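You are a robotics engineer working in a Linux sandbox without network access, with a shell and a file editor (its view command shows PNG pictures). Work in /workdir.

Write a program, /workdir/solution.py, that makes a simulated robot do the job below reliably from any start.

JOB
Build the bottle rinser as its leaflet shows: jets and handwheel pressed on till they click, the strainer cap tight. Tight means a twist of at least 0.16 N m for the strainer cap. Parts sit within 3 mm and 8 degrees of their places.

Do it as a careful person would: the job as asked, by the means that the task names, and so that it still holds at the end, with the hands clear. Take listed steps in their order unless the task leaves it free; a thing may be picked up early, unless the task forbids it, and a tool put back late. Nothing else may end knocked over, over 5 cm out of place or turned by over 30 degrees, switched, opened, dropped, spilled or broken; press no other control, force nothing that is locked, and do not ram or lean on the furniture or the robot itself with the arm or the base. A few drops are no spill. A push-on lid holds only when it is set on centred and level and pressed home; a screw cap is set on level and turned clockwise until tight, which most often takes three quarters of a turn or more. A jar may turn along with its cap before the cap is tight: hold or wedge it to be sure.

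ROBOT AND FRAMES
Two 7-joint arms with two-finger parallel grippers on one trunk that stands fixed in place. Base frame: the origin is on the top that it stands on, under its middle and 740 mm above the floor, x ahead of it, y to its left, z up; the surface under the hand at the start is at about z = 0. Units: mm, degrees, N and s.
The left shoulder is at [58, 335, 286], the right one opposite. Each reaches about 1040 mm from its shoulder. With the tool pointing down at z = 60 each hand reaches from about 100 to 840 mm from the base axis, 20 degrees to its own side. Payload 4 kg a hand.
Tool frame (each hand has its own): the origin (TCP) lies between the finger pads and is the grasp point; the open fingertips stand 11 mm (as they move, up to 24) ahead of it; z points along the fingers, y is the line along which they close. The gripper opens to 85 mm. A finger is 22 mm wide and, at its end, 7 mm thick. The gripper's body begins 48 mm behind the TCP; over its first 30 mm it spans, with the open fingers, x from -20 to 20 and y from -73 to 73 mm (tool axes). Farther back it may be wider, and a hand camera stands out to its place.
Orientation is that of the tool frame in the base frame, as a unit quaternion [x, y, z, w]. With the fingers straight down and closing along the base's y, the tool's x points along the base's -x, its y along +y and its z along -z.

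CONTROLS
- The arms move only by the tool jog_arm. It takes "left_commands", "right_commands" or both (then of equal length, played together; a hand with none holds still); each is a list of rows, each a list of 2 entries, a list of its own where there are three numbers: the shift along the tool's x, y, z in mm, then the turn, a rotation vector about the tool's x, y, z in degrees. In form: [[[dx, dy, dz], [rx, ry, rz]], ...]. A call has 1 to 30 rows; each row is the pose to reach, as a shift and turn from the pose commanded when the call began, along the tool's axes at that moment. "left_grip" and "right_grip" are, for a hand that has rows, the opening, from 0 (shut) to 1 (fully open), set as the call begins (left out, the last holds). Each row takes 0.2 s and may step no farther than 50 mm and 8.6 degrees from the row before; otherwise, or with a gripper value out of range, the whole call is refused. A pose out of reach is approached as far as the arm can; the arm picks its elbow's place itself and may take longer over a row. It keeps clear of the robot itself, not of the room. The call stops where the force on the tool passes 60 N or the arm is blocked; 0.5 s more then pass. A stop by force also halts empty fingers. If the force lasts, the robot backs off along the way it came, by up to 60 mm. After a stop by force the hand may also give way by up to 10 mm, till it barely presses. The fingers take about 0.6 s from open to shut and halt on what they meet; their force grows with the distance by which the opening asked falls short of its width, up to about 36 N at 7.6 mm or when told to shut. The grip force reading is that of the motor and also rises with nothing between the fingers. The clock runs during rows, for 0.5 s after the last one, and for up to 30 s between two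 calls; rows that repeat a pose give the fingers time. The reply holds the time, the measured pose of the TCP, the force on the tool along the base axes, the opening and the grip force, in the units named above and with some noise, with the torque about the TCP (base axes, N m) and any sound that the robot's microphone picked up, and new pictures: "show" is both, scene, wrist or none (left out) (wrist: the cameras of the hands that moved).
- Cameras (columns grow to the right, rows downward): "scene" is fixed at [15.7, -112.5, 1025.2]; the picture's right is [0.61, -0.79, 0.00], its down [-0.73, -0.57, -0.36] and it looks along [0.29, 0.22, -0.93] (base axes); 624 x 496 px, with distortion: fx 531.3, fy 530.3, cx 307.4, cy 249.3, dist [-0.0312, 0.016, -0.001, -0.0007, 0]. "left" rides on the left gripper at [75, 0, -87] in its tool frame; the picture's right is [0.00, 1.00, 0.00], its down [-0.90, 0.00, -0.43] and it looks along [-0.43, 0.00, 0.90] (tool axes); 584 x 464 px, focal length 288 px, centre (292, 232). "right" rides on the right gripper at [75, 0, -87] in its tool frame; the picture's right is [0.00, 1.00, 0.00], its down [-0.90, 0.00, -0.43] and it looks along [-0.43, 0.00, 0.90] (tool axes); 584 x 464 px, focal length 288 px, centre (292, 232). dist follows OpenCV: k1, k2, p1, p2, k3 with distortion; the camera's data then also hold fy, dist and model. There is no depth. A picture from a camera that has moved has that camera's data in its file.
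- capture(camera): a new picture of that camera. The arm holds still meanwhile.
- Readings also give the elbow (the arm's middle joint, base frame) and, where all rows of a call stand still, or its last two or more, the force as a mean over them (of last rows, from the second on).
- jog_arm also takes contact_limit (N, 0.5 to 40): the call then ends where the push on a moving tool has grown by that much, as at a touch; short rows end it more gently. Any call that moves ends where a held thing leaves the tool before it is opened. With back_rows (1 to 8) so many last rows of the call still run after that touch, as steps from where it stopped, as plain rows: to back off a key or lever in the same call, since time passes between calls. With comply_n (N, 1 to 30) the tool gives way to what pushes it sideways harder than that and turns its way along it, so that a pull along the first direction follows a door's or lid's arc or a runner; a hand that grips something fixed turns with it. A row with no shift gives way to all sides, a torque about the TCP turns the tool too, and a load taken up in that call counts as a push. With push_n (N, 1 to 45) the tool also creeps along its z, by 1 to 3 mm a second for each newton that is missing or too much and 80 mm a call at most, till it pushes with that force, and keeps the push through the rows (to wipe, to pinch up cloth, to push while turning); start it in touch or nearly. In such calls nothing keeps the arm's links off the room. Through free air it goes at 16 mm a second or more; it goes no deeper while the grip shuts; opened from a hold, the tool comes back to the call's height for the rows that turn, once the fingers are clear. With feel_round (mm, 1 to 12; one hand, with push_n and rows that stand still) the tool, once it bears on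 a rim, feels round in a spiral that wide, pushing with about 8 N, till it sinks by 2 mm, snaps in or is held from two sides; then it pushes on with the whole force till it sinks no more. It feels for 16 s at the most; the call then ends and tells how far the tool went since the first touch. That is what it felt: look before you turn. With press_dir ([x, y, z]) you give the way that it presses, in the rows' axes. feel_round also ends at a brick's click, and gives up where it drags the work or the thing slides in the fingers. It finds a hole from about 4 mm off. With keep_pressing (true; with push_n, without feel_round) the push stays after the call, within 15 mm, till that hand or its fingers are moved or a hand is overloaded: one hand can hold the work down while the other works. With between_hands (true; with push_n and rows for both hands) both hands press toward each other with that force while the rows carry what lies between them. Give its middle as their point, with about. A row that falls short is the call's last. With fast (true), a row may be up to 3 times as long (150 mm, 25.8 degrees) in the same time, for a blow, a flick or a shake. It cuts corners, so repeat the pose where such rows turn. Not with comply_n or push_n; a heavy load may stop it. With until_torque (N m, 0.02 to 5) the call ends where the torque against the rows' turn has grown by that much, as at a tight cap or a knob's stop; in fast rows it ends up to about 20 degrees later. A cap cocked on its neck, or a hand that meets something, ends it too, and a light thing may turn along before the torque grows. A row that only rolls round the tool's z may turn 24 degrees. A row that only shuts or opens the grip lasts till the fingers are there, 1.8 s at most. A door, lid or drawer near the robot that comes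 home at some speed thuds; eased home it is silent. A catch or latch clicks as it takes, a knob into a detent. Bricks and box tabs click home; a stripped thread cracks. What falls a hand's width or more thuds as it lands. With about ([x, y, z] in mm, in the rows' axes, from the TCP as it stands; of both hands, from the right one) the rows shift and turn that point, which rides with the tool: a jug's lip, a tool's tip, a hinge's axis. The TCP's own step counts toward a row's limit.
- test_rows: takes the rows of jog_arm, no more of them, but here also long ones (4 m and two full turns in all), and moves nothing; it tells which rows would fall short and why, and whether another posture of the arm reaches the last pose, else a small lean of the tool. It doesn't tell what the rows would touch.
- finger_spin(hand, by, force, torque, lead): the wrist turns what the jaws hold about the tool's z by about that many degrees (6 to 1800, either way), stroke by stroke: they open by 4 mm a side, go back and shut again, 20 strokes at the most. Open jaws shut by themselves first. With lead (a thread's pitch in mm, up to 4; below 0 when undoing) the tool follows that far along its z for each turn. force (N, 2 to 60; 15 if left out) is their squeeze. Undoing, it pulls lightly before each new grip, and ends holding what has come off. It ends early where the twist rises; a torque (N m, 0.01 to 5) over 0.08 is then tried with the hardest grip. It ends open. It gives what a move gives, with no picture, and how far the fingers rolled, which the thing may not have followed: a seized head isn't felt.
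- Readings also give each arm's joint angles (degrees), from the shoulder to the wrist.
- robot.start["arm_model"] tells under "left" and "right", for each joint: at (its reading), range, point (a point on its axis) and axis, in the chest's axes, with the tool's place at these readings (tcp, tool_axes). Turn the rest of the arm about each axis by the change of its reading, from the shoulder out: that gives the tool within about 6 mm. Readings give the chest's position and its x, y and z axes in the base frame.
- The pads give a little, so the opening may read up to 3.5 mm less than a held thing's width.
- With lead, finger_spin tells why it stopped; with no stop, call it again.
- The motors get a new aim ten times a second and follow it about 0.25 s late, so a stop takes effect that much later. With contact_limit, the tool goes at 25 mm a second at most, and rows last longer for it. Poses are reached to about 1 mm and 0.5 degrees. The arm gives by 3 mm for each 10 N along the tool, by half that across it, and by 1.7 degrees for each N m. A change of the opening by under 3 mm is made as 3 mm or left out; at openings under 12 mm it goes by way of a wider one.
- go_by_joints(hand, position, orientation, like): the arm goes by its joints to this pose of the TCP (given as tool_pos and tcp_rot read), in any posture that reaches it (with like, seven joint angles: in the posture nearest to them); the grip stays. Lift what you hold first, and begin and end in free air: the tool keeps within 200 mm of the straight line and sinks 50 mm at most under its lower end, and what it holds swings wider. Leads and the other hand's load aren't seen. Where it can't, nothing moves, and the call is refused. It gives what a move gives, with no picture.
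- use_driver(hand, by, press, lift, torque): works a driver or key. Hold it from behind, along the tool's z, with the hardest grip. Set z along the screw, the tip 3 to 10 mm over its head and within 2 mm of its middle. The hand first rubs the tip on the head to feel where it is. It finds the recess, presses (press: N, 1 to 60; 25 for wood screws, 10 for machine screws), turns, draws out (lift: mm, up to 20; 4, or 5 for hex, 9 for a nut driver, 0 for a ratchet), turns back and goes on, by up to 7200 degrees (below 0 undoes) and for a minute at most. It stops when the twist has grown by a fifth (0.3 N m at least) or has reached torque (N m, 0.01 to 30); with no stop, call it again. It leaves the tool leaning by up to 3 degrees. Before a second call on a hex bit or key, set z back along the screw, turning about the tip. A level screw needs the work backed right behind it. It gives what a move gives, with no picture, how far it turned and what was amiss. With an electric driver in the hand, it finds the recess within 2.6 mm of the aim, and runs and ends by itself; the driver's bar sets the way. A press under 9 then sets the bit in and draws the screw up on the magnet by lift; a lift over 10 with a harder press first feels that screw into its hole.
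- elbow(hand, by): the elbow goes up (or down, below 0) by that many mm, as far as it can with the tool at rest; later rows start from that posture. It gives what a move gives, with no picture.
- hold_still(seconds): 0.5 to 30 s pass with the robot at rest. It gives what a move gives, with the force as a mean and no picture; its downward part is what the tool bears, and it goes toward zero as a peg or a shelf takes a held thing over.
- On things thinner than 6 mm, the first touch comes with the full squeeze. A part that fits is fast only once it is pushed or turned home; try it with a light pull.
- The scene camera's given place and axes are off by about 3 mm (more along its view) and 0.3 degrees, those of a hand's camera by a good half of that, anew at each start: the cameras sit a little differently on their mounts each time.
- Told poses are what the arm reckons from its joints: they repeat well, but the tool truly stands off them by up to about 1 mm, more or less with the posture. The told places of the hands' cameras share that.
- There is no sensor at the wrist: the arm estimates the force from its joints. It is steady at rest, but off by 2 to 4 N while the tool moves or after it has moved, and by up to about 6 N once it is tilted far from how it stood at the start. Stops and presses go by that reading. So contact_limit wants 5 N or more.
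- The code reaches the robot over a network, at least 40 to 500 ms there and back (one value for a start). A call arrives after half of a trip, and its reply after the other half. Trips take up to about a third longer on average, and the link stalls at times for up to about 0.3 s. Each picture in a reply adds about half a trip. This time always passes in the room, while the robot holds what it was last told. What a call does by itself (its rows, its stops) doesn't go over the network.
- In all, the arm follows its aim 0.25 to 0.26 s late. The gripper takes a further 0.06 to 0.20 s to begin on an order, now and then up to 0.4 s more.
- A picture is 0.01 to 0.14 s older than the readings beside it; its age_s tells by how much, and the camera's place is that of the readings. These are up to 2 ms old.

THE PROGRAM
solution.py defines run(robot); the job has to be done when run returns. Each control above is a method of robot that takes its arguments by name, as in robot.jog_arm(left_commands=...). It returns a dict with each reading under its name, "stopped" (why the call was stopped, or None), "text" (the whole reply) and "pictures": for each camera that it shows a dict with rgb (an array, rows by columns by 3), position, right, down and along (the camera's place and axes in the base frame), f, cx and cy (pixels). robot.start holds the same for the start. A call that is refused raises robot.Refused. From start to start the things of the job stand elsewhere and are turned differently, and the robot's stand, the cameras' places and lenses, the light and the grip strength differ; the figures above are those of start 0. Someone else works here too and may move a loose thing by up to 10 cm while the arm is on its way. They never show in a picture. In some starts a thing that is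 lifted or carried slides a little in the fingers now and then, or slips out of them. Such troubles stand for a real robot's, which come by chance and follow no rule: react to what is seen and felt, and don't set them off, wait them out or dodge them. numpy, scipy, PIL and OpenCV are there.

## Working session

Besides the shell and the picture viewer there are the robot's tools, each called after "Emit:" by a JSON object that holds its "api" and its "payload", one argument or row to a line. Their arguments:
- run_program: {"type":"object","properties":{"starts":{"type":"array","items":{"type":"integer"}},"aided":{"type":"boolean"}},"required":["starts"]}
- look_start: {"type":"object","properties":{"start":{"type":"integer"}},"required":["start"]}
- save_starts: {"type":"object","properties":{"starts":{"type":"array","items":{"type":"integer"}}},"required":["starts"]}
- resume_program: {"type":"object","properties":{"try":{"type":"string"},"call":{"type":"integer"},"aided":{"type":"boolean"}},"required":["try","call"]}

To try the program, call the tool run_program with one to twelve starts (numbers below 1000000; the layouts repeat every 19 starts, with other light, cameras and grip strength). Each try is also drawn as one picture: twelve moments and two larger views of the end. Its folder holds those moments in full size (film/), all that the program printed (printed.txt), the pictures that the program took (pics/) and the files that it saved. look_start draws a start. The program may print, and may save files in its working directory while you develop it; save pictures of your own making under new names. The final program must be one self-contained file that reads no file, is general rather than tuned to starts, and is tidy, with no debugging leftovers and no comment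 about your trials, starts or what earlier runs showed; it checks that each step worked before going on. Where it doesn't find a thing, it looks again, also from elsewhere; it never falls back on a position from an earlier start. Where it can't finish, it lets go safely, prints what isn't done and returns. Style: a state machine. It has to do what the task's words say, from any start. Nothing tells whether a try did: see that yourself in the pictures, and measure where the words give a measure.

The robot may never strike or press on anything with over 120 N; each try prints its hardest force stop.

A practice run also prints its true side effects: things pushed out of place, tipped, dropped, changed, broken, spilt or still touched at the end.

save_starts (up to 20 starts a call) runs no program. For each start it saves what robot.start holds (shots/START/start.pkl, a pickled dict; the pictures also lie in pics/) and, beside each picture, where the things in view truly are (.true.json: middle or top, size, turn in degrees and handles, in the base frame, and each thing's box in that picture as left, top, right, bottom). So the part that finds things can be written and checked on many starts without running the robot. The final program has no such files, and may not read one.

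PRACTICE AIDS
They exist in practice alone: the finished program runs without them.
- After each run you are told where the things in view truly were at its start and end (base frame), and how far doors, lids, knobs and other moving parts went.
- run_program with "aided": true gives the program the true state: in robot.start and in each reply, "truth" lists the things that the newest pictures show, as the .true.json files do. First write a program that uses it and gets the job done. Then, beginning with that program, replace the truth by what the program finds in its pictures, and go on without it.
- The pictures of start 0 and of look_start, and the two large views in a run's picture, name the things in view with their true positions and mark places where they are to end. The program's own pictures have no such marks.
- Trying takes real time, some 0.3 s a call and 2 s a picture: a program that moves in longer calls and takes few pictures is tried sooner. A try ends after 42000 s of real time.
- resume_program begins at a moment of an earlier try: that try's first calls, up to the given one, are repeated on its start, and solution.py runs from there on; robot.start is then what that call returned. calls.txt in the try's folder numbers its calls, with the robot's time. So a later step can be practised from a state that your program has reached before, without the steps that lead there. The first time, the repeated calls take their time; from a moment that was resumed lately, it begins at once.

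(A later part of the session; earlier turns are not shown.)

```bash
cd /workdir && sed -n 420,830p src/f_task.py
```

```text
        part.score, part.setbacks = SURE[part.kind], self.part.setbacks
        self.bench.loose.append(part)

    def resting_places(self, kind, axes):
        """Goals on free spots for a part with one of the axes, which are given with their costs."""
        spots = self.bench.free_spots(self.arm.pos, self.arm.side)
        return [(Thing.about(kind, spot + (lift + SHAPES[kind].depth(axis)) * UP, axis), cost + 0.4 * lift)
                for spot in spots for axis, cost in axes for lift in (0.5, 8)]

    def restaging(self, kind):
        """Goals from which a part can be taken anew: standing if it can stand, or else as nearly lying as can be."""
        slopes = ((-0.085, 5.0), (0.5, 9.0)) if kind == "jet" else ((0.0, 5.0), (0.6, 4.0))
        ways = heading(np.arange(0.0, 360.0, 60.0))
        lying = [(unit(way + slope * UP), cost) for way in ways for slope, cost in slopes]
        return self.resting_places(kind, lying + [(UP, 0.0)] * (kind != "jet"))

    def wedged(self, part):
        """A seal that sits askew on a boss needs a grip that squashes it, and can't be put on so."""
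        return part.kind == "seal" and self.bench.on_base(part) and part.centre[2] > PLATE_Z + 10

    def plan_grasp(self):
        part, step = self.part, self.step
        random = np.random.default_rng(part.setbacks)
        firm = Terrain(self.bench.fixed, self.bench.fitted.values()) if part.setbacks >= 4 else None
        planner = self.planner(part, firm)
        ends = [part, part.flipped()] if part.kind in REVERSIBLE and part.axis[2] < 0.7 else [part]

        def best(*plans):
            grasps = [planner.grasp(end, *plan, lambda: random.uniform(0, min(part.setbacks, 3)))
                      for end in ends for plan in plans]
            return min(filter(None, grasps), key=lambda grasp: grasp.cost, default=None)

        seat = [(step.seat(self.base, step.spec.entered), 0.0)]
        wanted = part.kind == step.kind and not self.wedged(part)
        direct = wanted and best((for_seating, lambda held: planner.placing(held, seat)), (for_passing, taking))
        if direct and (direct.cost < 9 or part.setbacks):
            return direct
        spots = self.restaging(part.kind)
        restaged = best((for_moving, lambda held: planner.placing(held, spots)))
        if direct and not (restaged and restaged.cost + 4 < direct.cost):
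            return direct
        return restaged or (planner.skew_grasp(part) if part.kind == "jet" else None)

    # ------------------------------------------------------------ states

    def survey(self):
        """Looks over the whole bench with both hands' cameras."""
        if self.surveys == 6:
            return State.FINISH
        shift = min(self.surveys, 1) * 55.0 * heading(137.5 * self.surveys)
        self.surveys += 1
        views = []
        for name in HANDS:
            self.use(name)
            side = self.arm.side
            self.arm.grip(85.0)
            aims = [((x, side * y, 0.0) + shift, 0.0) for x, y in STATIONS]
            views += self.glances(aims, 215.0, tool_axes(90.0 * side))
        furniture = find_furniture(views, self.assembly())
        if not furniture:
            return State.SURVEY
        self.bench.furnish(*furniture)
        self.base = self.bench.base
        for name in reversed(HANDS):
            if not self.arms[name].calibrated:
                self.use(name)
                views += self.calibrate()
        for view in views:
            view.refresh()
        self.bench.furnish(furniture[0], self.base, *furniture[2:])
        self.bench.fitted = {step: step.seat(self.base, step.spec.home) for step in self.bench.fitted}
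        self.bench.update(views)
        self.lost, self.outdated = None, False
        return State.CHOOSE

    def choose(self):
        """Picks the next step of the leaflet, a part and the arm to move it. Strays on the base are moved first."""
        self.check_catches()
        bench, waiting = self.bench, self.waiting()
        if not waiting or waiting[0].tries >= 20:
            return State.FINISH
        if self.outdated:
            return State.SURVEY
        if self.lost is not None:
            return State.SEARCH
        kind = waiting[0].kind
        waiting = [step for step in waiting if step.kind == kind]
        for step in waiting:
            for part in list(bench.loose):
                if step not in bench.fitted and step.presses < PRESSES and step.bears(self.base, part):
                    bench.loose.remove(part)
                    bench.fitted[step] = part
            if step in bench.fitted:
                self.step = step
                return State.EXAMINE
        strays = [part for part in bench.loose if bench.on_base(part)]
        parts = [part for part in strays if part.setbacks < 7] or [part for part in bench.loose if part.kind == kind]
        if not parts:
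            return State.SURVEY
        waiting[0].tries += 1
        self.part = min(parts, key=lambda part: (part.setbacks, part.score < SURE[part.kind], -part.centre[2]))
        swap = self.part.setbacks % 3 == 2 and abs(self.part.centre[1]) < 260
        self.use("left" if (self.part.centre[1] > 0) != swap else "right")

        def merit(step):
            free = all(step.miss(self.base, part)[0] > 30 for part in strays if part is not self.part)
            return free, np.linalg.norm(step.seat(self.base, 0).pos - self.arm.chain.shoulder)

        self.step = max(waiting, key=merit)
        return State.INSPECT

    def search(self):
        """Looks round the place where a part went missing."""
        point, self.lost = self.lost * (1, 1, 0), None
        aims = [(point + 70.0 * way, 0.0) for way in heading(np.arange(45.0, 360.0, 90.0))]
        self.bench.update(self.glances(aims, 190.0))
        return State.CHOOSE

    def inspect(self):
        """Measures the chosen part and its neighbours from near."""
        part = self.part
        part.setbacks += 1
        views = self.close_look(part.centre)
        self.bench.refit_edges(views)
        self.bench.update(views, part.centre)
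        part.setbacks -= 1
        if part in self.bench.loose:
            return State.PICK
        if self.bench.lacking(part.kind):
            self.lost = part.centre
        return State.CHOOSE

    def pick(self):
        arm, part, spec = self.arm, self.part, SPECS[self.part.kind]
        grasp = self.plan_grasp()
        part.setbacks += 1
        if not grasp or part.setbacks % 5 == 0:
            return State.NUDGE if part.setbacks > 1 else State.CHOOSE
        arm.grip(grasp.opening)
        self.hover(grasp.pos, grasp.rot, grasp.q, 30.0, way_in(grasp.rot))
        view, others = self.look(), neighbours(part, self.bench.parts(part))
        again = fit(part, [view], (2, 2, 0.2, 1, 1, 1), others=others)
        score, share = agreement(again, view, others, hues=HUES)
        shift = again.centre - part.centre
        if share > 0.3 and (score < 0.8 * FOUND[part.kind] or np.linalg.norm(shift) > 3.5):
            raise Trouble(f"the {part.kind} isn't where it was")
        goal = grasp.pos + 0.7 * shift * (share > 0.3)
        if not arm.glide(goal + 8.0 * way_in(grasp.rot), grasp.rot, stride=5.0, contact_limit=10):
            raise Trouble("the fingers met something")
        if not arm.glide(goal, grasp.rot, stride=2.0, contact_limit=8) and np.linalg.norm(arm.pos - goal) > 2.5:
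            raise Trouble("the fingers met something")
        shut = spec.shut - 5.0 * self.wedged(part)
        arm.grip(shut)
        if arm.width < shut - 3:
            # The fingertips have caught on the ground.
            arm.grip(grasp.opening)
            arm.shift(1.5 * UP)
            arm.grip(shut)
        arm.hold(grasp.part.shifted(goal - grasp.pos))
        if not (arm.gripping() or part.kind == "seal") or arm.width > spec.width + 3.5:
            arm.release()
            raise Trouble(f"the fingers didn't close on the {part.kind} alone")
        came = arm.tug(12.0 * (part.axis if part.axis[2] > 0.97 else UP), 9 if self.bench.on_base(part) else 20)
        if not (came or self.wedged(part) and arm.work_loose()):
            arm.release()
            for step in self.waiting():
                step.presses = 0
            raise Trouble(f"the {part.kind} didn't come along")
        self.bench.loose.remove(part)
        self.bench.taken.append(part)
        self.snags = 0
        self.rise()
        planned = arm.held.axis
        self.check_hold(unsettled=abs(part.axis[2]) < 0.99)
        known = arm.held.score > FOUND[part.kind] and (part.kind == "jet" or angle(planned, arm.held.axis) < 10)
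        return State.CARRY if grasp.purpose is not for_moving and (known or part.setbacks > 3) else State.SET_DOWN

    def nudge(self):
        """Rolls or drags a part that can't be gripped toward more room, with the shut fingertips on its top."""
        arm, part = self.arm, self.part
        skin, terrain = part.at(part.shape.skin[::5]), self.bench.terrain(part)
        ways = heading(np.arange(0.0, 360.0, 22.5) + 7.0 * part.setbacks)

        def hindrance(way):
            ahead = [terrain.height(skin + reach * way, radius) for reach, radius in ((9, 0), (18, 0), (18, 14))]
            return np.maximum(ahead - skin[:, 2], 0).mean(1) @ (6, 3, 1)

        way = min(ways, key=hindrance)
        tops = [skin[skin[:, 2] > skin[:, 2].max() - 0.7].mean(0)]
        tops += [part.at((0, 0, height)) + 6.5 * UP for height in (35, 65) if part.kind == "jet"]
        poses = (self.planner(part).upright(top - 6.0 * way, 0.0, 0.0, np.cross(UP, way)) for top in tops)
        pose = next(filter(None, poses), None)
        if not pose:
            raise Trouble(f"no way to get at the {part.kind}")
        arm.grip(0.0)
        self.hover(pose.pos, pose.rot, pose.q, 20.0)
        arm.glide(pose.pos + 7.0 * UP, pose.rot, stride=5.0, contact_limit=8)
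        arm.glide(pose.pos - 9.0 * UP, stride=2.0, contact_limit=6)
        arm.glide(arm.pos + 28.0 * way - 1.0 * UP, stride=3.0, contact_limit=9)
        part.pos = part.pos + 14.0 * way
        self.rise()
        return State.CHOOSE

    def carry(self):
        """Takes the held part over its seat."""
        step, held = self.step, self.arm.held
        if held.kind == "jet" and angle(held.axis, -UP) > 45:
            return State.OFFER
        place = self.planner().placing(held, [(step.seat(self.base, step.spec.entered), 0.0)])
        if not place:
            return State.SET_DOWN
        self.hover(place.pos, place.rot, place.q, step.spec.mouth - step.spec.entered + 36.0)
        return State.INSERT

    def offer(self):
        """Holds a jet out to the other hand, tip first, beside the base."""
        arm = self.arm
        middle = self.base.pos * (1, 1, 0) + (0.0, arm.side * (210.0 - 40.0 * self.snags), 0.0)
        axis = unit((0.25, -arm.side, 1.15))
        goals = [(Thing.about("jet", middle + height * UP, axis), height / 50) for height in (125, 175)]
        place = taking(arm.held) and self.planner().placing(arm.held, goals)
        if not place:
            return State.SET_DOWN
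        self.travel(place.pos, place.rot, place.q)
        self.check_hold()
        return State.TAKE

    def take(self):
        """Takes the offered jet by its top with the other hand."""
        giver, taker, jet, hold = self.arm, self.other, self.arm.load(), taking(self.arm.held)
        if not hold:
            return State.SET_DOWN
        pos, rot = giver.pos + giver.rot @ hold.pos, giver.rot @ hold.rot
        self.arm, away = taker, pos + 150.0 * jet.axis
        taker.grip(HANDOVER)
        self.travel(away, rot, self.planner().posture(away, rot)[0])
        taker.glide(pos + 55.0 * jet.axis, rot)
        view = self.look()
        seen = judge(fit(jet, [view], (3, 3, 3, 2, 2, 2), (6, 5, 4, 3, 2, 1.5)), [view], (), 1, HUES)
        if seen.score > 0.25:
            pos, jet = pos + seen.centre - jet.centre, seen
        taker.glide(pos, rot, stride=4.0, contact_limit=9)
        if np.linalg.norm(taker.pos - pos) > 6:
            raise Trouble("the hands didn't get together")
        taker.grip(0.0)
        if not taker.gripping() or taker.width > SPECS["jet"].width + 3.5:
            raise Trouble("the fingers didn't close on the jet alone")
        taker.hold(jet)
        giver.held = None
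        self.part_hands()
        self.check_hold()
        return State.CARRY

    def insert(self):
        """Lines the held part up with its seat and lowers it."""
        arm, step, spec = self.arm, self.step, self.step.spec
        view = self.check_hold()
        self.snags += 1
        if not self.locate_base([view], [arm.load()]) or self.snags > 4 or self.waiting()[0].kind != step.kind:
            return State.SET_DOWN
        pos, rot = arm.carrying(step.seat(self.base, spec.entered))
        crowded = self.planner().crowding(gripper(spec.width, spec.width), pos[None] + 2.0 * UP, rot[None])[0] == np.inf
        if crowded or angle(arm.load().axis, UP) > 10:
            return State.CARRY
        clear = 35.0 if step.kind == "cap" else spec.mouth
        self.lower(clear + 12.0, stride=5.0, contact_limit=10)
        view = self.check_hold()
        if step.kind == "seal":
            self.sight_boss(view)
        self.lower(clear + 4.0, stride=3.0, contact_limit=10)
        arm.clicked = False
        ring = step.kind in ("seal", "cone")
        self.lower(spec.entered - 1.0, stride=1.6, contact_limit=10 if ring else 7)
        return State.LEAVE if ring else State.ENGAGE

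    def engage(self):
        """Feels for the seat if the part has met its rim, and presses in a part that clicks."""
        arm, kind = self.arm, self.step.kind
        pos, rot, entered = arm.pos, arm.rot, self.entered()
        if not entered:
            arm.push(15 if kind in CLICKING else 9, feel_round=4)
            entered = self.entered() or pos[2] - arm.pos[2] > 4
            if entered and kind in CLICKING and not arm.clicked:
                arm.glide(np.append(pos[:2], arm.pos[2]), rot, stride=2.0, contact_limit=7)
        if entered and kind in CLICKING:
            arm.press(FINISHES[kind].forces, SLIDE, arm.load().pos)
        return State.LEAVE if entered or arm.clicked or not arm.tug(30.0 * UP, 8) else State.INSERT

    def leave(self):
        """Lets go of the part on its seat."""
        step = self.step
        self.bench.fitted[step] = step.seat(self.base, max(step.miss(self.base, self.arm.release())[1], step.spec.home))
        step.fastened, step.presses = self.arm.clicked and step.kind in CLICKING, 0
        self.rise()
        return State.EXAMINE

    def set_down(self):
        """Puts the held part on a free spot, to be taken anew."""
        arm = self.arm
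        goals = self.restaging(arm.held.kind) + self.resting_places(arm.held.kind, [(arm.load().axis, 14.0)])
        place = self.planner().placing(arm.held, goals)
        if not place:
            raise Trouble("no place to put the part down")
        self.hover(place.pos, place.rot, place.q, 20.0)
        self.check_hold()
        arm.glide(place.pos + 8.0 * UP, stride=5.0, contact_limit=8)
        arm.glide(place.pos - 4.0 * UP, stride=2.0, contact_limit=6)
        self.put_back(arm.release())
        self.rise()
        return State.CHOOSE

    def examine(self):
        """Sees how the part sits on its seat."""
        step, spec, bench = self.step, self.step.spec, self.bench
        left = bench.fitted[step]
        views = self.close_look(left.centre)
        if not self.locate_base(views, [left]):
            return State.SURVEY
        del bench.fitted[step]
        part = seated_pose(step.seat(self.base, spec.home), spec.mouth - spec.home, views, [bench.terrain()])
        if part.score < SEATED[step.kind]:
            self.lost = left.centre
            step.presses += 1
            return State.CHOOSE
        offset, level = step.miss(self.base, part)
        fast = step.fastened or step.kind not in (*CLICKING, "cap") or step.presses >= 2
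        home = offset < 4 and level < spec.home + (5.0 if step.fastened else 2.6 if step.presses else 1.8)
        spent = step.presses >= (PRESSES if level < spec.mouth - 3 else 2)
        if not (home or step.fastened) and (spent or not step.bears(self.base, part)):
            self.put_back(part)
            step.presses = PRESSES
            return State.CHOOSE
        bench.fitted[step] = part if step.kind == "jet" and not home else step.seat(self.base, max(level, spec.home))
        if not (home and fast) and step.presses < PRESSES:
            return State.SECURE
        step.done, step.home, self.arm.shunned = True, home, []
        return State.CHOOSE

    def secure(self):
        """Screws the cap tight, or presses another part home."""
        arm, step, finish = self.arm, self.step, FINISHES[self.step.kind]
        part = self.bench.fitted[step]
        level = step.miss(self.base, part)[1]
        grasping = finish.opened > finish.width
        step.presses += 1
        tips = step.seat(self.base, level if grasping else step.spec.home).at((0, 0, finish.height))
        pose = self.planner(part).upright(tips, finish.width, finish.opened, part.axis)
        if not pose:
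            raise Trouble(f"no way to get at the {step.kind}")
        arm.grip(finish.opened)
        self.hover(pose.pos, pose.rot, pose.q, 36.0)
        if not self.locate_base([self.look()], [part]):
            return State.SURVEY
        foot = step.seat(self.base, level).pos
        goal = np.append(foot[:2], pose.pos[2])
        arm.glide(goal + (level - step.spec.home + 6.0) * UP, pose.rot, stride=5.0, contact_limit=10)
        arm.glide(goal, pose.rot, stride=2.0, contact_limit=7)
        if grasping and arm.pos[2] > goal[2] + 3:
            raise Trouble("the fingers met something")
        arm.clicked = False
        if step.kind == "cap":
            step.fastened = any(arm.screw() for _ in range(3))
        elif step.kind in CLICKING:
            arm.grip(0.0)
            arm.press(finish.forces, SLIDE, foot)
            arm.grip(grasping * (finish.width + RELEASE))
            step.fastened |= arm.clicked
        else:
            arm.press(finish.forces, arm.pos[2] - goal[2] - 3.0)
        self.rise()
        return State.EXAMINE

    def recover(self):
        """Gets the hand clear after a trouble, and takes stock of what it holds."""
        self.part_hands()
        arm = self.arm
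        if arm.held and not arm.tug(15.0 * UP, 10):
            if self.step.bears(self.base, arm.load()):
                return State.LEAVE
            self.put_back(arm.release())
        if not arm.held and arm.gripping():
            arm.grip(arm.width + RELEASE)
        self.rise(5.0 if arm.held else 20.0)
        if not arm.held:
            return State.CHOOSE
        self.check_hold()
        self.snags += 1
        onward = self.snags < 3 and arm.held.kind == self.step.kind and not self.outdated
        return State.CARRY if onward else State.SET_DOWN

    def finish(self):
        """Lets go of whatever is held, and takes both arms out of the way."""
        self.part_hands()
        arm = self.arm
        if arm.held:
            arm.glide(arm.pos * (1, 1, 0), stride=4.0, contact_limit=6)
            arm.release()
            self.rise()
        self.park()
        self.use(arm.name)
        return State.DONE


def run(robot):
    Job(robot).run()
```

```bash
cd /workdir && cat src/a_geom.py | sed -n 1,60p; sed -n 1,120p src/b_shapes.py
```

```text
"""Builds the bottle rinser in the leaflet's order: strainer, cap, handwheel, four seals, four cones, four jets.

The hands' cameras find the base and the parts by fitting their known shapes to the pictures. A state machine (Job)
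then takes one part at a time to its seat, works it home and looks at how it sits before it goes on.
"""

import enum
import functools
import heapq
import re
from collections import Counter, namedtuple

import cv2
import numpy as np
from scipy import ndimage
from scipy.spatial.transform import Rotation

UP = np.array([0.0, 0.0, 1.0])
HANDS = ("left", "right")
SIDE = {"left": 1.0, "right": -1.0}


# ---------------------------------------------------------------- geometry

def unit(v):
    v = np.asarray(v, float)
    return v / np.maximum(np.linalg.norm(v, axis=-1, keepdims=True), 1e-9)


def turn(axis, degrees):
    """Rotation matrices about a unit axis; both arguments may be batches."""
    vec = np.asarray(axis, float) * np.radians(degrees)[..., None]
    return Rotation.from_rotvec(vec.reshape(-1, 3)).as_matrix().reshape(vec.shape + (3,))


def heading(degrees):
    a = np.radians(degrees)
    return np.stack([np.cos(a), np.sin(a), np.zeros_like(a)], -1)


def angle(a, b):
    return np.degrees(np.arccos(np.clip(np.sum(unit(a) * unit(b), -1), -1, 1)))


def frame(z, hint=(1.0, 0.0, 0.0)):
    """Axes (as columns) with the given z, and x as near to the hint as can be."""
    x = np.asarray(hint, float) - np.dot(hint, z) * z
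    if np.linalg.norm(x) < 1e-6:
        x = np.cross(z, (0.3, 0.9, 0.1))
    x = unit(x)
    return np.stack([x, np.cross(z, x), z], 1)


def align(a, b):
    """The least rotation that takes direction a to direction b."""
    axis = np.cross(a, b)
    return turn(unit(axis) if np.linalg.norm(axis) > 1e-9 else frame(a)[:, 0], angle(a, b))


def tool_axes(yaw, pitch=0.0):


# ---------------------------------------------------------------- shapes

class Lathe:
    """A body of revolution about z.

    A profile row is (radius, height, weight of the edge there, colour of the face that follows),
    going round counterclockwise.
    """

    def __init__(self, profile):
        self.rz = np.array([row[:2] for row in profile], float)
        self.edge_weights = [row[2] for row in profile]
        self.colours = [row[3] for row in profile]
        self.radius, self.height = self.rz.max(0)
        self.middle = np.array([0.0, 0.0, self.height / 2])
        solid = np.zeros((int(self.height * 4) + 9, int(self.radius * 4) + 9), np.uint8)
        cv2.fillPoly(solid, [np.round(self.rz * 4 + 4).astype(np.int32)], 1)
        solid[:, :4] = solid[:, 4:5]
        self.solid = cv2.erode(solid, np.ones((3, 3), np.uint8)) > 0
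        self.skin = self.faces(1.2)[0]
        self.seen = {}

    def sides(self):
        for a, b, colour in zip(self.rz, np.roll(self.rz, -1, 0), self.colours):
            if a[0] + b[0] > 0:
                yield a, b, unit((b[1] - a[1], a[0] - b[0])), colour

    @staticmethod
    def circle(r, z, step):
        count = max(8, 4 * int(np.ceil(np.pi * r / 2 / step)))
        spokes = heading(np.arange(count) * 360.0 / count)
        return r * spokes + z * UP, spokes

    def faces(self, step):
        points, normals, colours = [], [], []
        for a, b, normal, colour in self.sides():
            count = int(np.ceil(np.linalg.norm(b - a) / step))
            for r, z in a + (np.arange(count)[:, None] + 0.5) / count * (b - a):
                ring, spokes = self.circle(r, z, step)
                points.append(ring)
                normals.append(normal[0] * spokes + normal[1] * UP)
                colours += [colour] * len(ring)
        return np.concatenate(points), np.concatenate(normals), np.array(colours)

    def depth(self, axis):
        """How far the body reaches below its middle, when its axis points a given way."""
        return float(np.max(self.rz[:, 0] * np.hypot(*axis[:2]) - (self.rz[:, 1] - self.middle[2]) * axis[2]))

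    def visible(self, points, eye):
        reach = np.arange(1.0, np.hypot(2 * self.radius, self.height), 1.0)
        path = points[:, None] + unit(eye - points)[:, None] * reach[:, None]
        row = np.clip(np.round(path[..., 2] * 4 + 4).astype(int), 0, self.solid.shape[0] - 1)
        col = np.clip(np.round(np.hypot(path[..., 0], path[..., 1]) * 4 + 4).astype(int), 0, self.solid.shape[1] - 1)
        return ~self.solid[row, col].any(1)

    def trace(self, eye):
        """The edges and coloured faces that an eye in the x-z plane sees."""
        step = 2.5
        points, tangents, weights = [], [], []
        for (r, z), weight in zip(self.rz, self.edge_weights):
            if weight:
                ring, spokes = self.circle(r, z, min(step, r / 3))
                points.append(ring)
                tangents.append(np.cross(UP, spokes))
                weights.append(np.full(len(ring), weight))
        for a, b, normal, _ in self.sides():
            count = int(round(np.linalg.norm(b - a) / step))
            if normal[0] < 0.1 or not count:
                continue
            r, z = (a + (np.arange(count)[:, None] + 0.5) / count * (b - a)).T
            cosine = (r - normal[1] * (eye[2] - z) / normal[0]) / max(eye[0], 1e-6)
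            keep = np.abs(cosine) < 1
            for sign in (-1, 1):
                spokes = heading(sign * np.degrees(np.arccos(cosine[keep])))
                points.append(r[keep, None] * spokes + z[keep, None] * UP)
                tangents.append(normal[0] * UP - normal[1] * spokes)
                weights.append(np.ones(len(spokes)))
        points, tangents, weights = map(np.concatenate, (points, tangents, weights))
        keep = self.visible(points, eye)
        spots, normals, colours = self.faces(4.0)
        facing = np.sum(normals * unit(eye - spots), 1)
        shown = (facing > 0.4) & (colours != "")
        shown[shown] = self.visible(spots[shown], eye)
        return points[keep], tangents[keep], weights[keep], spots[shown], colours[shown]

    def outline(self, eye):
        """Edge points, their tangents and weights, then face points and their colours."""
        offset = eye - self.middle
        key = int(round(angle(offset, UP) / 2)), int(round(6 * np.log(np.linalg.norm(offset))))
        if key not in self.seen:
            tilt = np.radians(2.0 * key[0])
            self.seen[key] = self.trace(self.middle + np.exp(key[1] / 6) * np.array([np.sin(tilt), 0, np.cos(tilt)]))
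        points, tangents, weights, spots, colours = self.seen[key]
        spin = frame(UP, eye).T
        return points @ spin, tangents @ spin, weights, spots @ spin, colours


class Wire:
    """A shape made of straight edges, with bodies of revolution standing on it."""

    def __init__(self, corners, step, posts=()):
        corners = np.array(corners, float)
        points, tangents = [], []
        for a, b in zip(corners, np.roll(corners, -1, 0)):
            count = int(np.linalg.norm(b - a) / step)
            points.append(a + (np.arange(count)[:, None] + 0.5) / count * (b - a))
            tangents.append(np.tile(unit(b - a), (count, 1)))
        self.corners, self.posts = corners, posts
        self.points, self.tangents = np.concatenate(points), np.concatenate(tangents)
        self.middle = corners.mean(0)

    def outline(self, eye):
        found = [(self.points, self.tangents, np.full(len(self.points), 0.5 if self.posts else 1.0))]
        for post, place in self.posts:
            points, tangents, weights = post.outline(eye - place)[:3]
            found.append((points + place, tangents, weights))
        return tuple(map(np.concatenate, zip(*found))) + (np.zeros((0, 3)), np.array([]))
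```

```bash
cd /workdir && sed -n 120,240p src/b_shapes.py; cat devwrap.py; cat lg; ls runs | tail -30
```

```text
def rectangle(dx, dy, z=0.0):
    return [(-dx, -dy, z), (dx, -dy, z), (dx, dy, z), (-dx, dy, z)]


# The base's frame lies in the middle of its plate's top, the board's in the middle of its top.
PLATE_Z, RACK_Z, BOARD_Z = 38.0, 28.0, 12.0
BOSS = Lathe([(0, 0, 0, ""), (9, 0, 0.5, ""), (9, 11.7, 0.5, ""), (8, 12.2, 0, ""), (4.1, 12.2, 1, ""), (4.1, 2, 0, ""),
              (0, 2, 0, "")])
HOUSING = Lathe([(0, 0, 0, ""), (19.1, 0, 0.5, ""), (19.1, 11.5, 0.5, ""), (12.7, 12, 0, ""), (12.7, 21.4, 0.7, ""),
                 (12, 22.4, 0, ""), (10.2, 22.4, 0.7, ""), (10.2, 4, 0, ""), (0, 4, 0, "")])
STEM = Lathe([(0, 0, 0, ""), (3.5, 0, 0.5, ""), (3.5, 9.7, 1, ""), (0, 9.7, 0, "")])
BOSS_PLACES = [np.array([x, y, 0.0]) for x in (42.95, -42.95) for y in (70.75, -15.15)]
HOUSING_PLACE = np.array([44.85, -87.7, 0.0])
STEM_PLACE = np.array([-42.85, -87.7, 10.0])


def base_shape(fitted=()):
    """The base with parts (shape, place) fitted on it; each stands in for what it covers."""
    bare = [(BOSS, place) for place in BOSS_PLACES] + [(HOUSING, HOUSING_PLACE), (STEM, STEM_PLACE)]
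    posts = {tuple(place[:2]): (shape, place) for shape, place in [*bare, *fitted]}
    return Wire(rectangle(81.5, 112.4, -1.5), 4.0, list(posts.values()))


SHAPES = {
    "strainer": Lathe([(5.6, 0, 1, "pale"), (9, 0, 1, ""), (9, 3.7, 0.5, ""), (8.6, 3.7, 0, "dim"), (8.6, 30.3, 0, ""),
                       (9, 30.3, 0.5, ""), (9, 34, 1, "pale"), (5.6, 34, 1, "dim")]),
    "cap": Lathe([(13.5, 0, 1, ""), (17.2, 0, 1, "dark"), (17.2, 26, 0.7, ""), (15.3, 28, 0.4, "plain"), (0, 28, 0, ""),
                  (0, 24, 0, "dark"), (13.5, 24, 0, "dark")]),
    "handwheel": Lathe([(3.5, 0, 0.3, "red"), (9.5, 0, 0.6, "red"), (9.5, 10, 0, "red"), (17.3, 10, 1, "red"),
                        (17.3, 22, 1, "red"), (0, 22, 0, ""), (0, 11, 0, ""), (3.5, 11, 0, "")]),
    "seal": Lathe([(10.4, 0, 0, "blue"), (16.2, 0, 0, ""), (16.7, 0.4, 1, "blue"), (17, 8.5, 1, ""),
                   (16.4, 9, 0, "blue"), (10.4, 9, 0, ""), (9.3, 8.1, 0.5, "blue"), (9.4, 1.5, 0.4, "")]),
    "cone": Lathe([(9.2, 0, 0.3, "white"), (17.3, 0, 0.7, "white"), (26, 12.5, 0.2, "white"), (26, 28, 1, "white"),
                   (23, 28, 1, ""), (23, 14, 0, ""), (15.5, 5, 0, ""), (9.2, 5, 0.7, "")]),
    "jet": Lathe([(0, 0, 0, ""), (3.6, 0, 0.3, ""), (3.6, 11, 0, "grey"), (12, 11, 1, "grey"), (12, 14, 0.7, "grey"),
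                  (9.5, 15.5, 0, "grey"), (6.5, 15.5, 0, "grey"), (6.5, 67, 1, "orange"), (6.9, 74.5, 0, "orange"),
                  (2.6, 80, 0.7, ""), (0, 80, 0, "")]),
    "base": base_shape(),
    "board": Wire(rectangle(130, 350), 10.0),
    "leaflet": Wire([(0, -210, 2), (188, -210, 262), (188, 210, 262), (0, 210, 2)], 8.0),
}


class Thing:
    """A shape at a pose."""

    def __init__(self, kind, pos, rot, shape=None):
        self.kind, self.shape = kind, shape or SHAPES[kind]
        self.pos, self.rot = np.array(pos, float), np.array(rot, float)
        self.score, self.setbacks = 0.0, 0

    @classmethod
    def about(cls, kind, centre, axis):
        return cls(kind, centre - SHAPES[kind].middle[2] * axis, frame(axis))

    @property
    def axis(self):
        return self.rot[:, 2]

    @property
    def centre(self):
        return self.at(self.shape.middle)

    def at(self, local):
        return self.pos + np.asarray(local, float) @ self.rot.T

    def moved(self, pos, rot):
        return Thing(self.kind, pos + rot @ self.pos, rot @ self.rot, self.shape)

    def seen_from(self, pos, rot):
        return self.moved(-pos @ rot, rot.T)

    def shifted(self, shift):
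        return Thing(self.kind, self.pos + shift, self.rot, self.shape)

    def flipped(self):
        return Thing.about(self.kind, self.centre, -self.axis)

    def hides(self, points, eye):
        """Which points a part hides from an eye, taking it as a row of balls; a seal is seen through."""
        height = self.shape.height
        radius = 8.0 if self.kind == "jet" else self.shape.radius + 1
        heights = np.linspace(min(radius, height / 2), max(height - radius, height / 2), int(height / radius) + 1)
        balls = self.pos + heights[:, None] * self.axis
        hidden = (segment_distance(balls[:, None], eye, points) < radius).any(0)
        if self.kind == "seal":
            hidden &= (segment_distance(self.at([[(0, 0, 0)], [(0, 0, height)]]), eye, points) > 8.2).any(0)
        return hidden

    def outline(self, eye):
        points, tangents, weights, spots, colours = self.shape.outline((eye - self.pos) @ self.rot)
        return self.at(points), tangents @ self.rot.T, weights, self.at(spots), colours


def finger_reach(width):
    """How far the fingertips stand ahead of the TCP at an opening."""
    return np.sqrt(57.5 ** 2 - (width / 2 - 5.7) ** 2) - 33.0


def finger_boxes(width, opened=None):
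    """Boxes (low and high corner, tool frame) round pads, fingers and links, from one opening to a wider one."""
    opened = opened or width
    tip, inner, outer = finger_reach(width), width / 2, opened / 2
    boxes = [((-11, inner, tip - 37.5), (11, outer + 7.5, tip)),
             ((-8, outer + 7.5, tip - 37.5), (8, outer + 13, tip - 8)),
             ((-15, inner, tip - 48), (15, outer + 22, tip - 37.5)),
             ((-19, min(inner, 10), -50), (19, outer + 36, tip - 45)),
             ((-20, 0, -98), (20, max(68, outer + 32), -50))]
    boxes += [((lo[0], -hi[1], lo[2]), (hi[0], -lo[1], hi[2])) for lo, hi in boxes]
    return np.array(boxes, float)


WRIST_BOXES = np.array([((-35, -35, -200), (35, 35, -98)), ((-57, -19, -123), (-30, 19, -84)),
                        ((60, -16, -118), (97, 16, -82)), ((35, -46, -172), (82, 46, -143))], float)


# ================================================================ DEV WRAPPER (not part of the final program)
import pickle, time, traceback, sys
_KN={'cup seal':'seal','neck cone':'cone','mesh strainer':'strainer','spray jet':'jet','strainer cap':'cap','valve handwheel':'handwheel'}
np.set_printoptions(precision=1,suppress=True,linewidth=200)
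ONLY=()
DROP=0.0
PRE=()
_LOG=[]; _S=dict(n=0,truth=[],t=0,file=None)
def _log(*a):
    line=' '.join(str(x) for x in a); _LOG.append(line)
    if _S['file']: _S['file'].write('%4d %6.1f %s\n'%(_S['n'],_S['t'],line)); _S['file'].flush()
def _err(th):
    tt=[t for t in _S['truth'] if _KN.get(t['name'])==th.kind]
    if not tt: return ''
    t=min(tt,key=lambda t:np.linalg.norm(th.centre-t['centre']))
    return 'err %s tilt %d/%d'%(th.centre-t['centre'],round(angle(th.axis,UP)),t['tilt'])
class _Rec:
    def __init__(s,robot):
        s.robot=robot; s.start=robot.start; s.Refused=robot.Refused; s.calls=[]
    def __getattr__(s,name):
        def call(**k):
            _S['n']+=1
            try: r=getattr(s.robot,name)(**k)
            except s.Refused as e:
                s.calls.append((name,k,'REFUSED '+str(e))); _log('   REFUSED',name,str(e)[:200]); raise
            s.calls.append((name,k,{a:(b if a!='pictures' else {c:{x:y for x,y in p.items() if x!='rgb'} for c,p in b.items()}) for a,b in r.items()}))
            if r.get('truth') and name=='capture': _S['truth']=r['truth']
            _S['t']=r.get('t',_S['t'])
            if name!='capture':
                h=k.get('hand') or ('left' if 'left_commands' in k else 'right')
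                ex=[l[:110] for l in r['text'].split('\n') if not l.startswith(('left_','right_','chest','t:','left joints','right joints','hardest','stops so'))]
                o={a:(round(b,2) if isinstance(b,float) else b) for a,b in k.items() if a not in('hand','like','position','orientation','press_dir','about') and not a.endswith('commands')}
                _log('     ',name[:3],h[0],o or '',r[h+'_tool_pos'],'F',r[h+'_ft_force'],'w',r[h+'_gripper_width'],ex or '')
            return r
        return call
def _wrap(owner,name,after):
    get=(lambda:owner[name]) if isinstance(owner,dict) else (lambda:getattr(owner,name))
    f=get()
    def g(*a,**k):
        t0=time.process_time(); r=f(*a,**k); after(r,time.process_time()-t0,*a); return r
    if isinstance(owner,dict): owner[name]=g
    else: setattr(owner,name,g)
def _state(name):
    f=getattr(Job,name)
    def g(s):
        _log(name.upper(),s.arm.name,s.step and s.step.kind,s.step and s.step.place)
        _S.setdefault('count',{}); _S['count'][name]=_S['count'].get(name,0)+1
        if _S.get('hook'): _S['hook'](s,name)
        try: return f(s)
        except Trouble as e:
            _log('!! TROUBLE',e); raise
    setattr(Job,name,g)
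for _st in State:
    if _st is not State.DONE: _state(_st.name.lower())
_wrap(Job,'plan_grasp',lambda g,dt,s:_log('   part',s.part.centre,'%.2f'%s.part.score,_err(s.part),'setbacks',s.part.setbacks,'| grasp',g and ('%.1f'%g.cost,g.purpose.__name__[4:8],g.opening,'lean %d'%angle(g.rot[:,2],-UP),str(g.part.seen_from(g.pos,g.rot).pos)),'%.1fs'%dt))
_wrap(globals(),'held_pose',lambda h,dt,old,v,*a:_log('   held',h.pos,'pitch %.1f'%np.degrees(np.arctan2(h.axis[0],-h.axis[2])),'d',h.pos-old.pos,'%.1f'%angle(h.axis,old.axis),'score %.2f'%h.score,_err(h.moved(v.tool_pos,v.tool_rot)),'%.1fs'%dt))
_wrap(globals(),'seated_pose',lambda p,dt,home,*a:_log('   seated',p.pos-home.pos,'tilt %.1f'%angle(p.axis,UP),'score %.2f'%p.score,_err(p),'%.1fs'%dt))
_wrap(Job,'locate_base',lambda ok,dt,s,*a:_log('   base',ok,s.base.pos,'yaw %.2f'%np.degrees(np.arctan2(s.base.rot[1,0],s.base.rot[0,0])),'score %.2f'%s.base.score))
_wrap(Job,'calibrate',lambda v,dt,s:_log('   calibrated',len(v),s.arm.mount[:3],np.degrees(s.arm.mount[3:]).round(2).tolist(),s.base.pos))
_wrap(Bench,'update',lambda r,dt,b,*a:_log('   update',{k:b.lacking(k) for k in COUNTS if b.lacking(k)},'%.1fs'%dt,*([(p.kind[:4],p.centre.round().astype(int).tolist(),round(p.score,2)) for p in b.loose] if len(a)<2 else [])))
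_swing=Arm.swing; _hold=Arm.hold
def _fuzz_hold(s,part):
    _hold(s,part); g=_S['rng']; s.drop_in=g.integers(1,3) if g.random()<DROP else 0
def _fuzz_swing(s,pos,rot,q):
    if s.held and getattr(s,'drop_in',0):
        s.drop_in-=1
        if not s.drop_in:
            u=_S['rng'].uniform(0.25,1.0); qq=s.q+u*(q-s.q); P,_,A=s.chain.forward(qq)
            _swing(s,P[0,7],A[0],qq); _log('!! FUZZ DROP',s.held.kind,s.load().centre)
            s.grip(s.width+8); s.grip(SPECS[s.held.kind].shut); s.slipped=s.pos
            raise Trouble('fuzz drop of '+s.held.kind)
    _swing(s,pos,rot,q)
if DROP: Arm.swing=_fuzz_swing; Arm.hold=_fuzz_hold
def run(robot):
    _S['rng']=np.random.default_rng(int(abs(robot.start['left_tool_pos'][0]*1000+robot.start['right_tool_pos'][1]*77700)))
    rec=_Rec(robot); _S['file']=open('log.txt','w'); t0=time.time()
    try:
        job=Job(rec)
        if ONLY: job.steps=[x for x in job.steps if x.kind in ONLY+PRE]
        for x in job.steps:
            if x.kind in PRE: x.done=True; job.bench.fitted[x]=Thing(x.kind,np.array([330.,0,40]),np.eye(3))
        job.run()
    except Exception:
        _log(traceback.format_exc()); print(traceback.format_exc()[-900:])
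    finally:
        pickle.dump(({k:v for k,v in robot.start.items() if k!='pictures'},rec.calls),open('calls.pkl','wb'))
        print('calls',_S['n'],'t',_S['t'],'real %d cpu %d'%(time.time()-t0,time.process_time()),_S.get('count'))
#!/bin/bash
# lg RUN from to : compact log;  B=1 brief (no jogs without stops, no base lines)
d=/workdir/runs/$1; [ -d $d ] || d=$(ls -d /workdir/runs/$1* | head -1)
awk -v a=${2:-0} -v b=${3:-99999} '$1>=a && $1<=b' $d/log.txt | grep -v "^ *[0-9]* *[0-9.]*       go_ [lr]  \[.*w [0-9.]* $" | sed -e "s/'contact_limit': /cl/; s/'[a-z]*_grip': /grip/; s/ (\(left\|right\) hand)//; s/the force on the tool changed by.*/touch/; s/the [a-z]* tool went since the first touch/went/; s/it sank and bears.*/sank/; s/the held thing left the tool.*/LEFT/; s/stopped in row/row/; s/   */ /g; s/^ //" | { if [ -n "$B" ]; then grep -v "jog [lr].* w [0-9.]* $" | grep -v " base True\| update {} [0-9.]*s$\| CHOOSE \| CARRY \| INSPECT \| RECOVER "; else cat; fi; } | cut -d' ' -f1,3- | cut -c1-${W:-170}
023_start1902
023_start1914
023_start1915
023_start1918
024_start1900
025_start1900
026_start1918
027_start1918
028_start1900
028_start1903
028_start1907
028_start1916
028_start1918
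029_start1900
030_start1901
030_start1904
030_start1905
030_start1906
030_start1908
031_start1909
031_start1910
031_start1911
031_start1912
031_start1917
032_start114007
032_start133013
032_start57000
032_start76002
032_start95003
033_start57000
```

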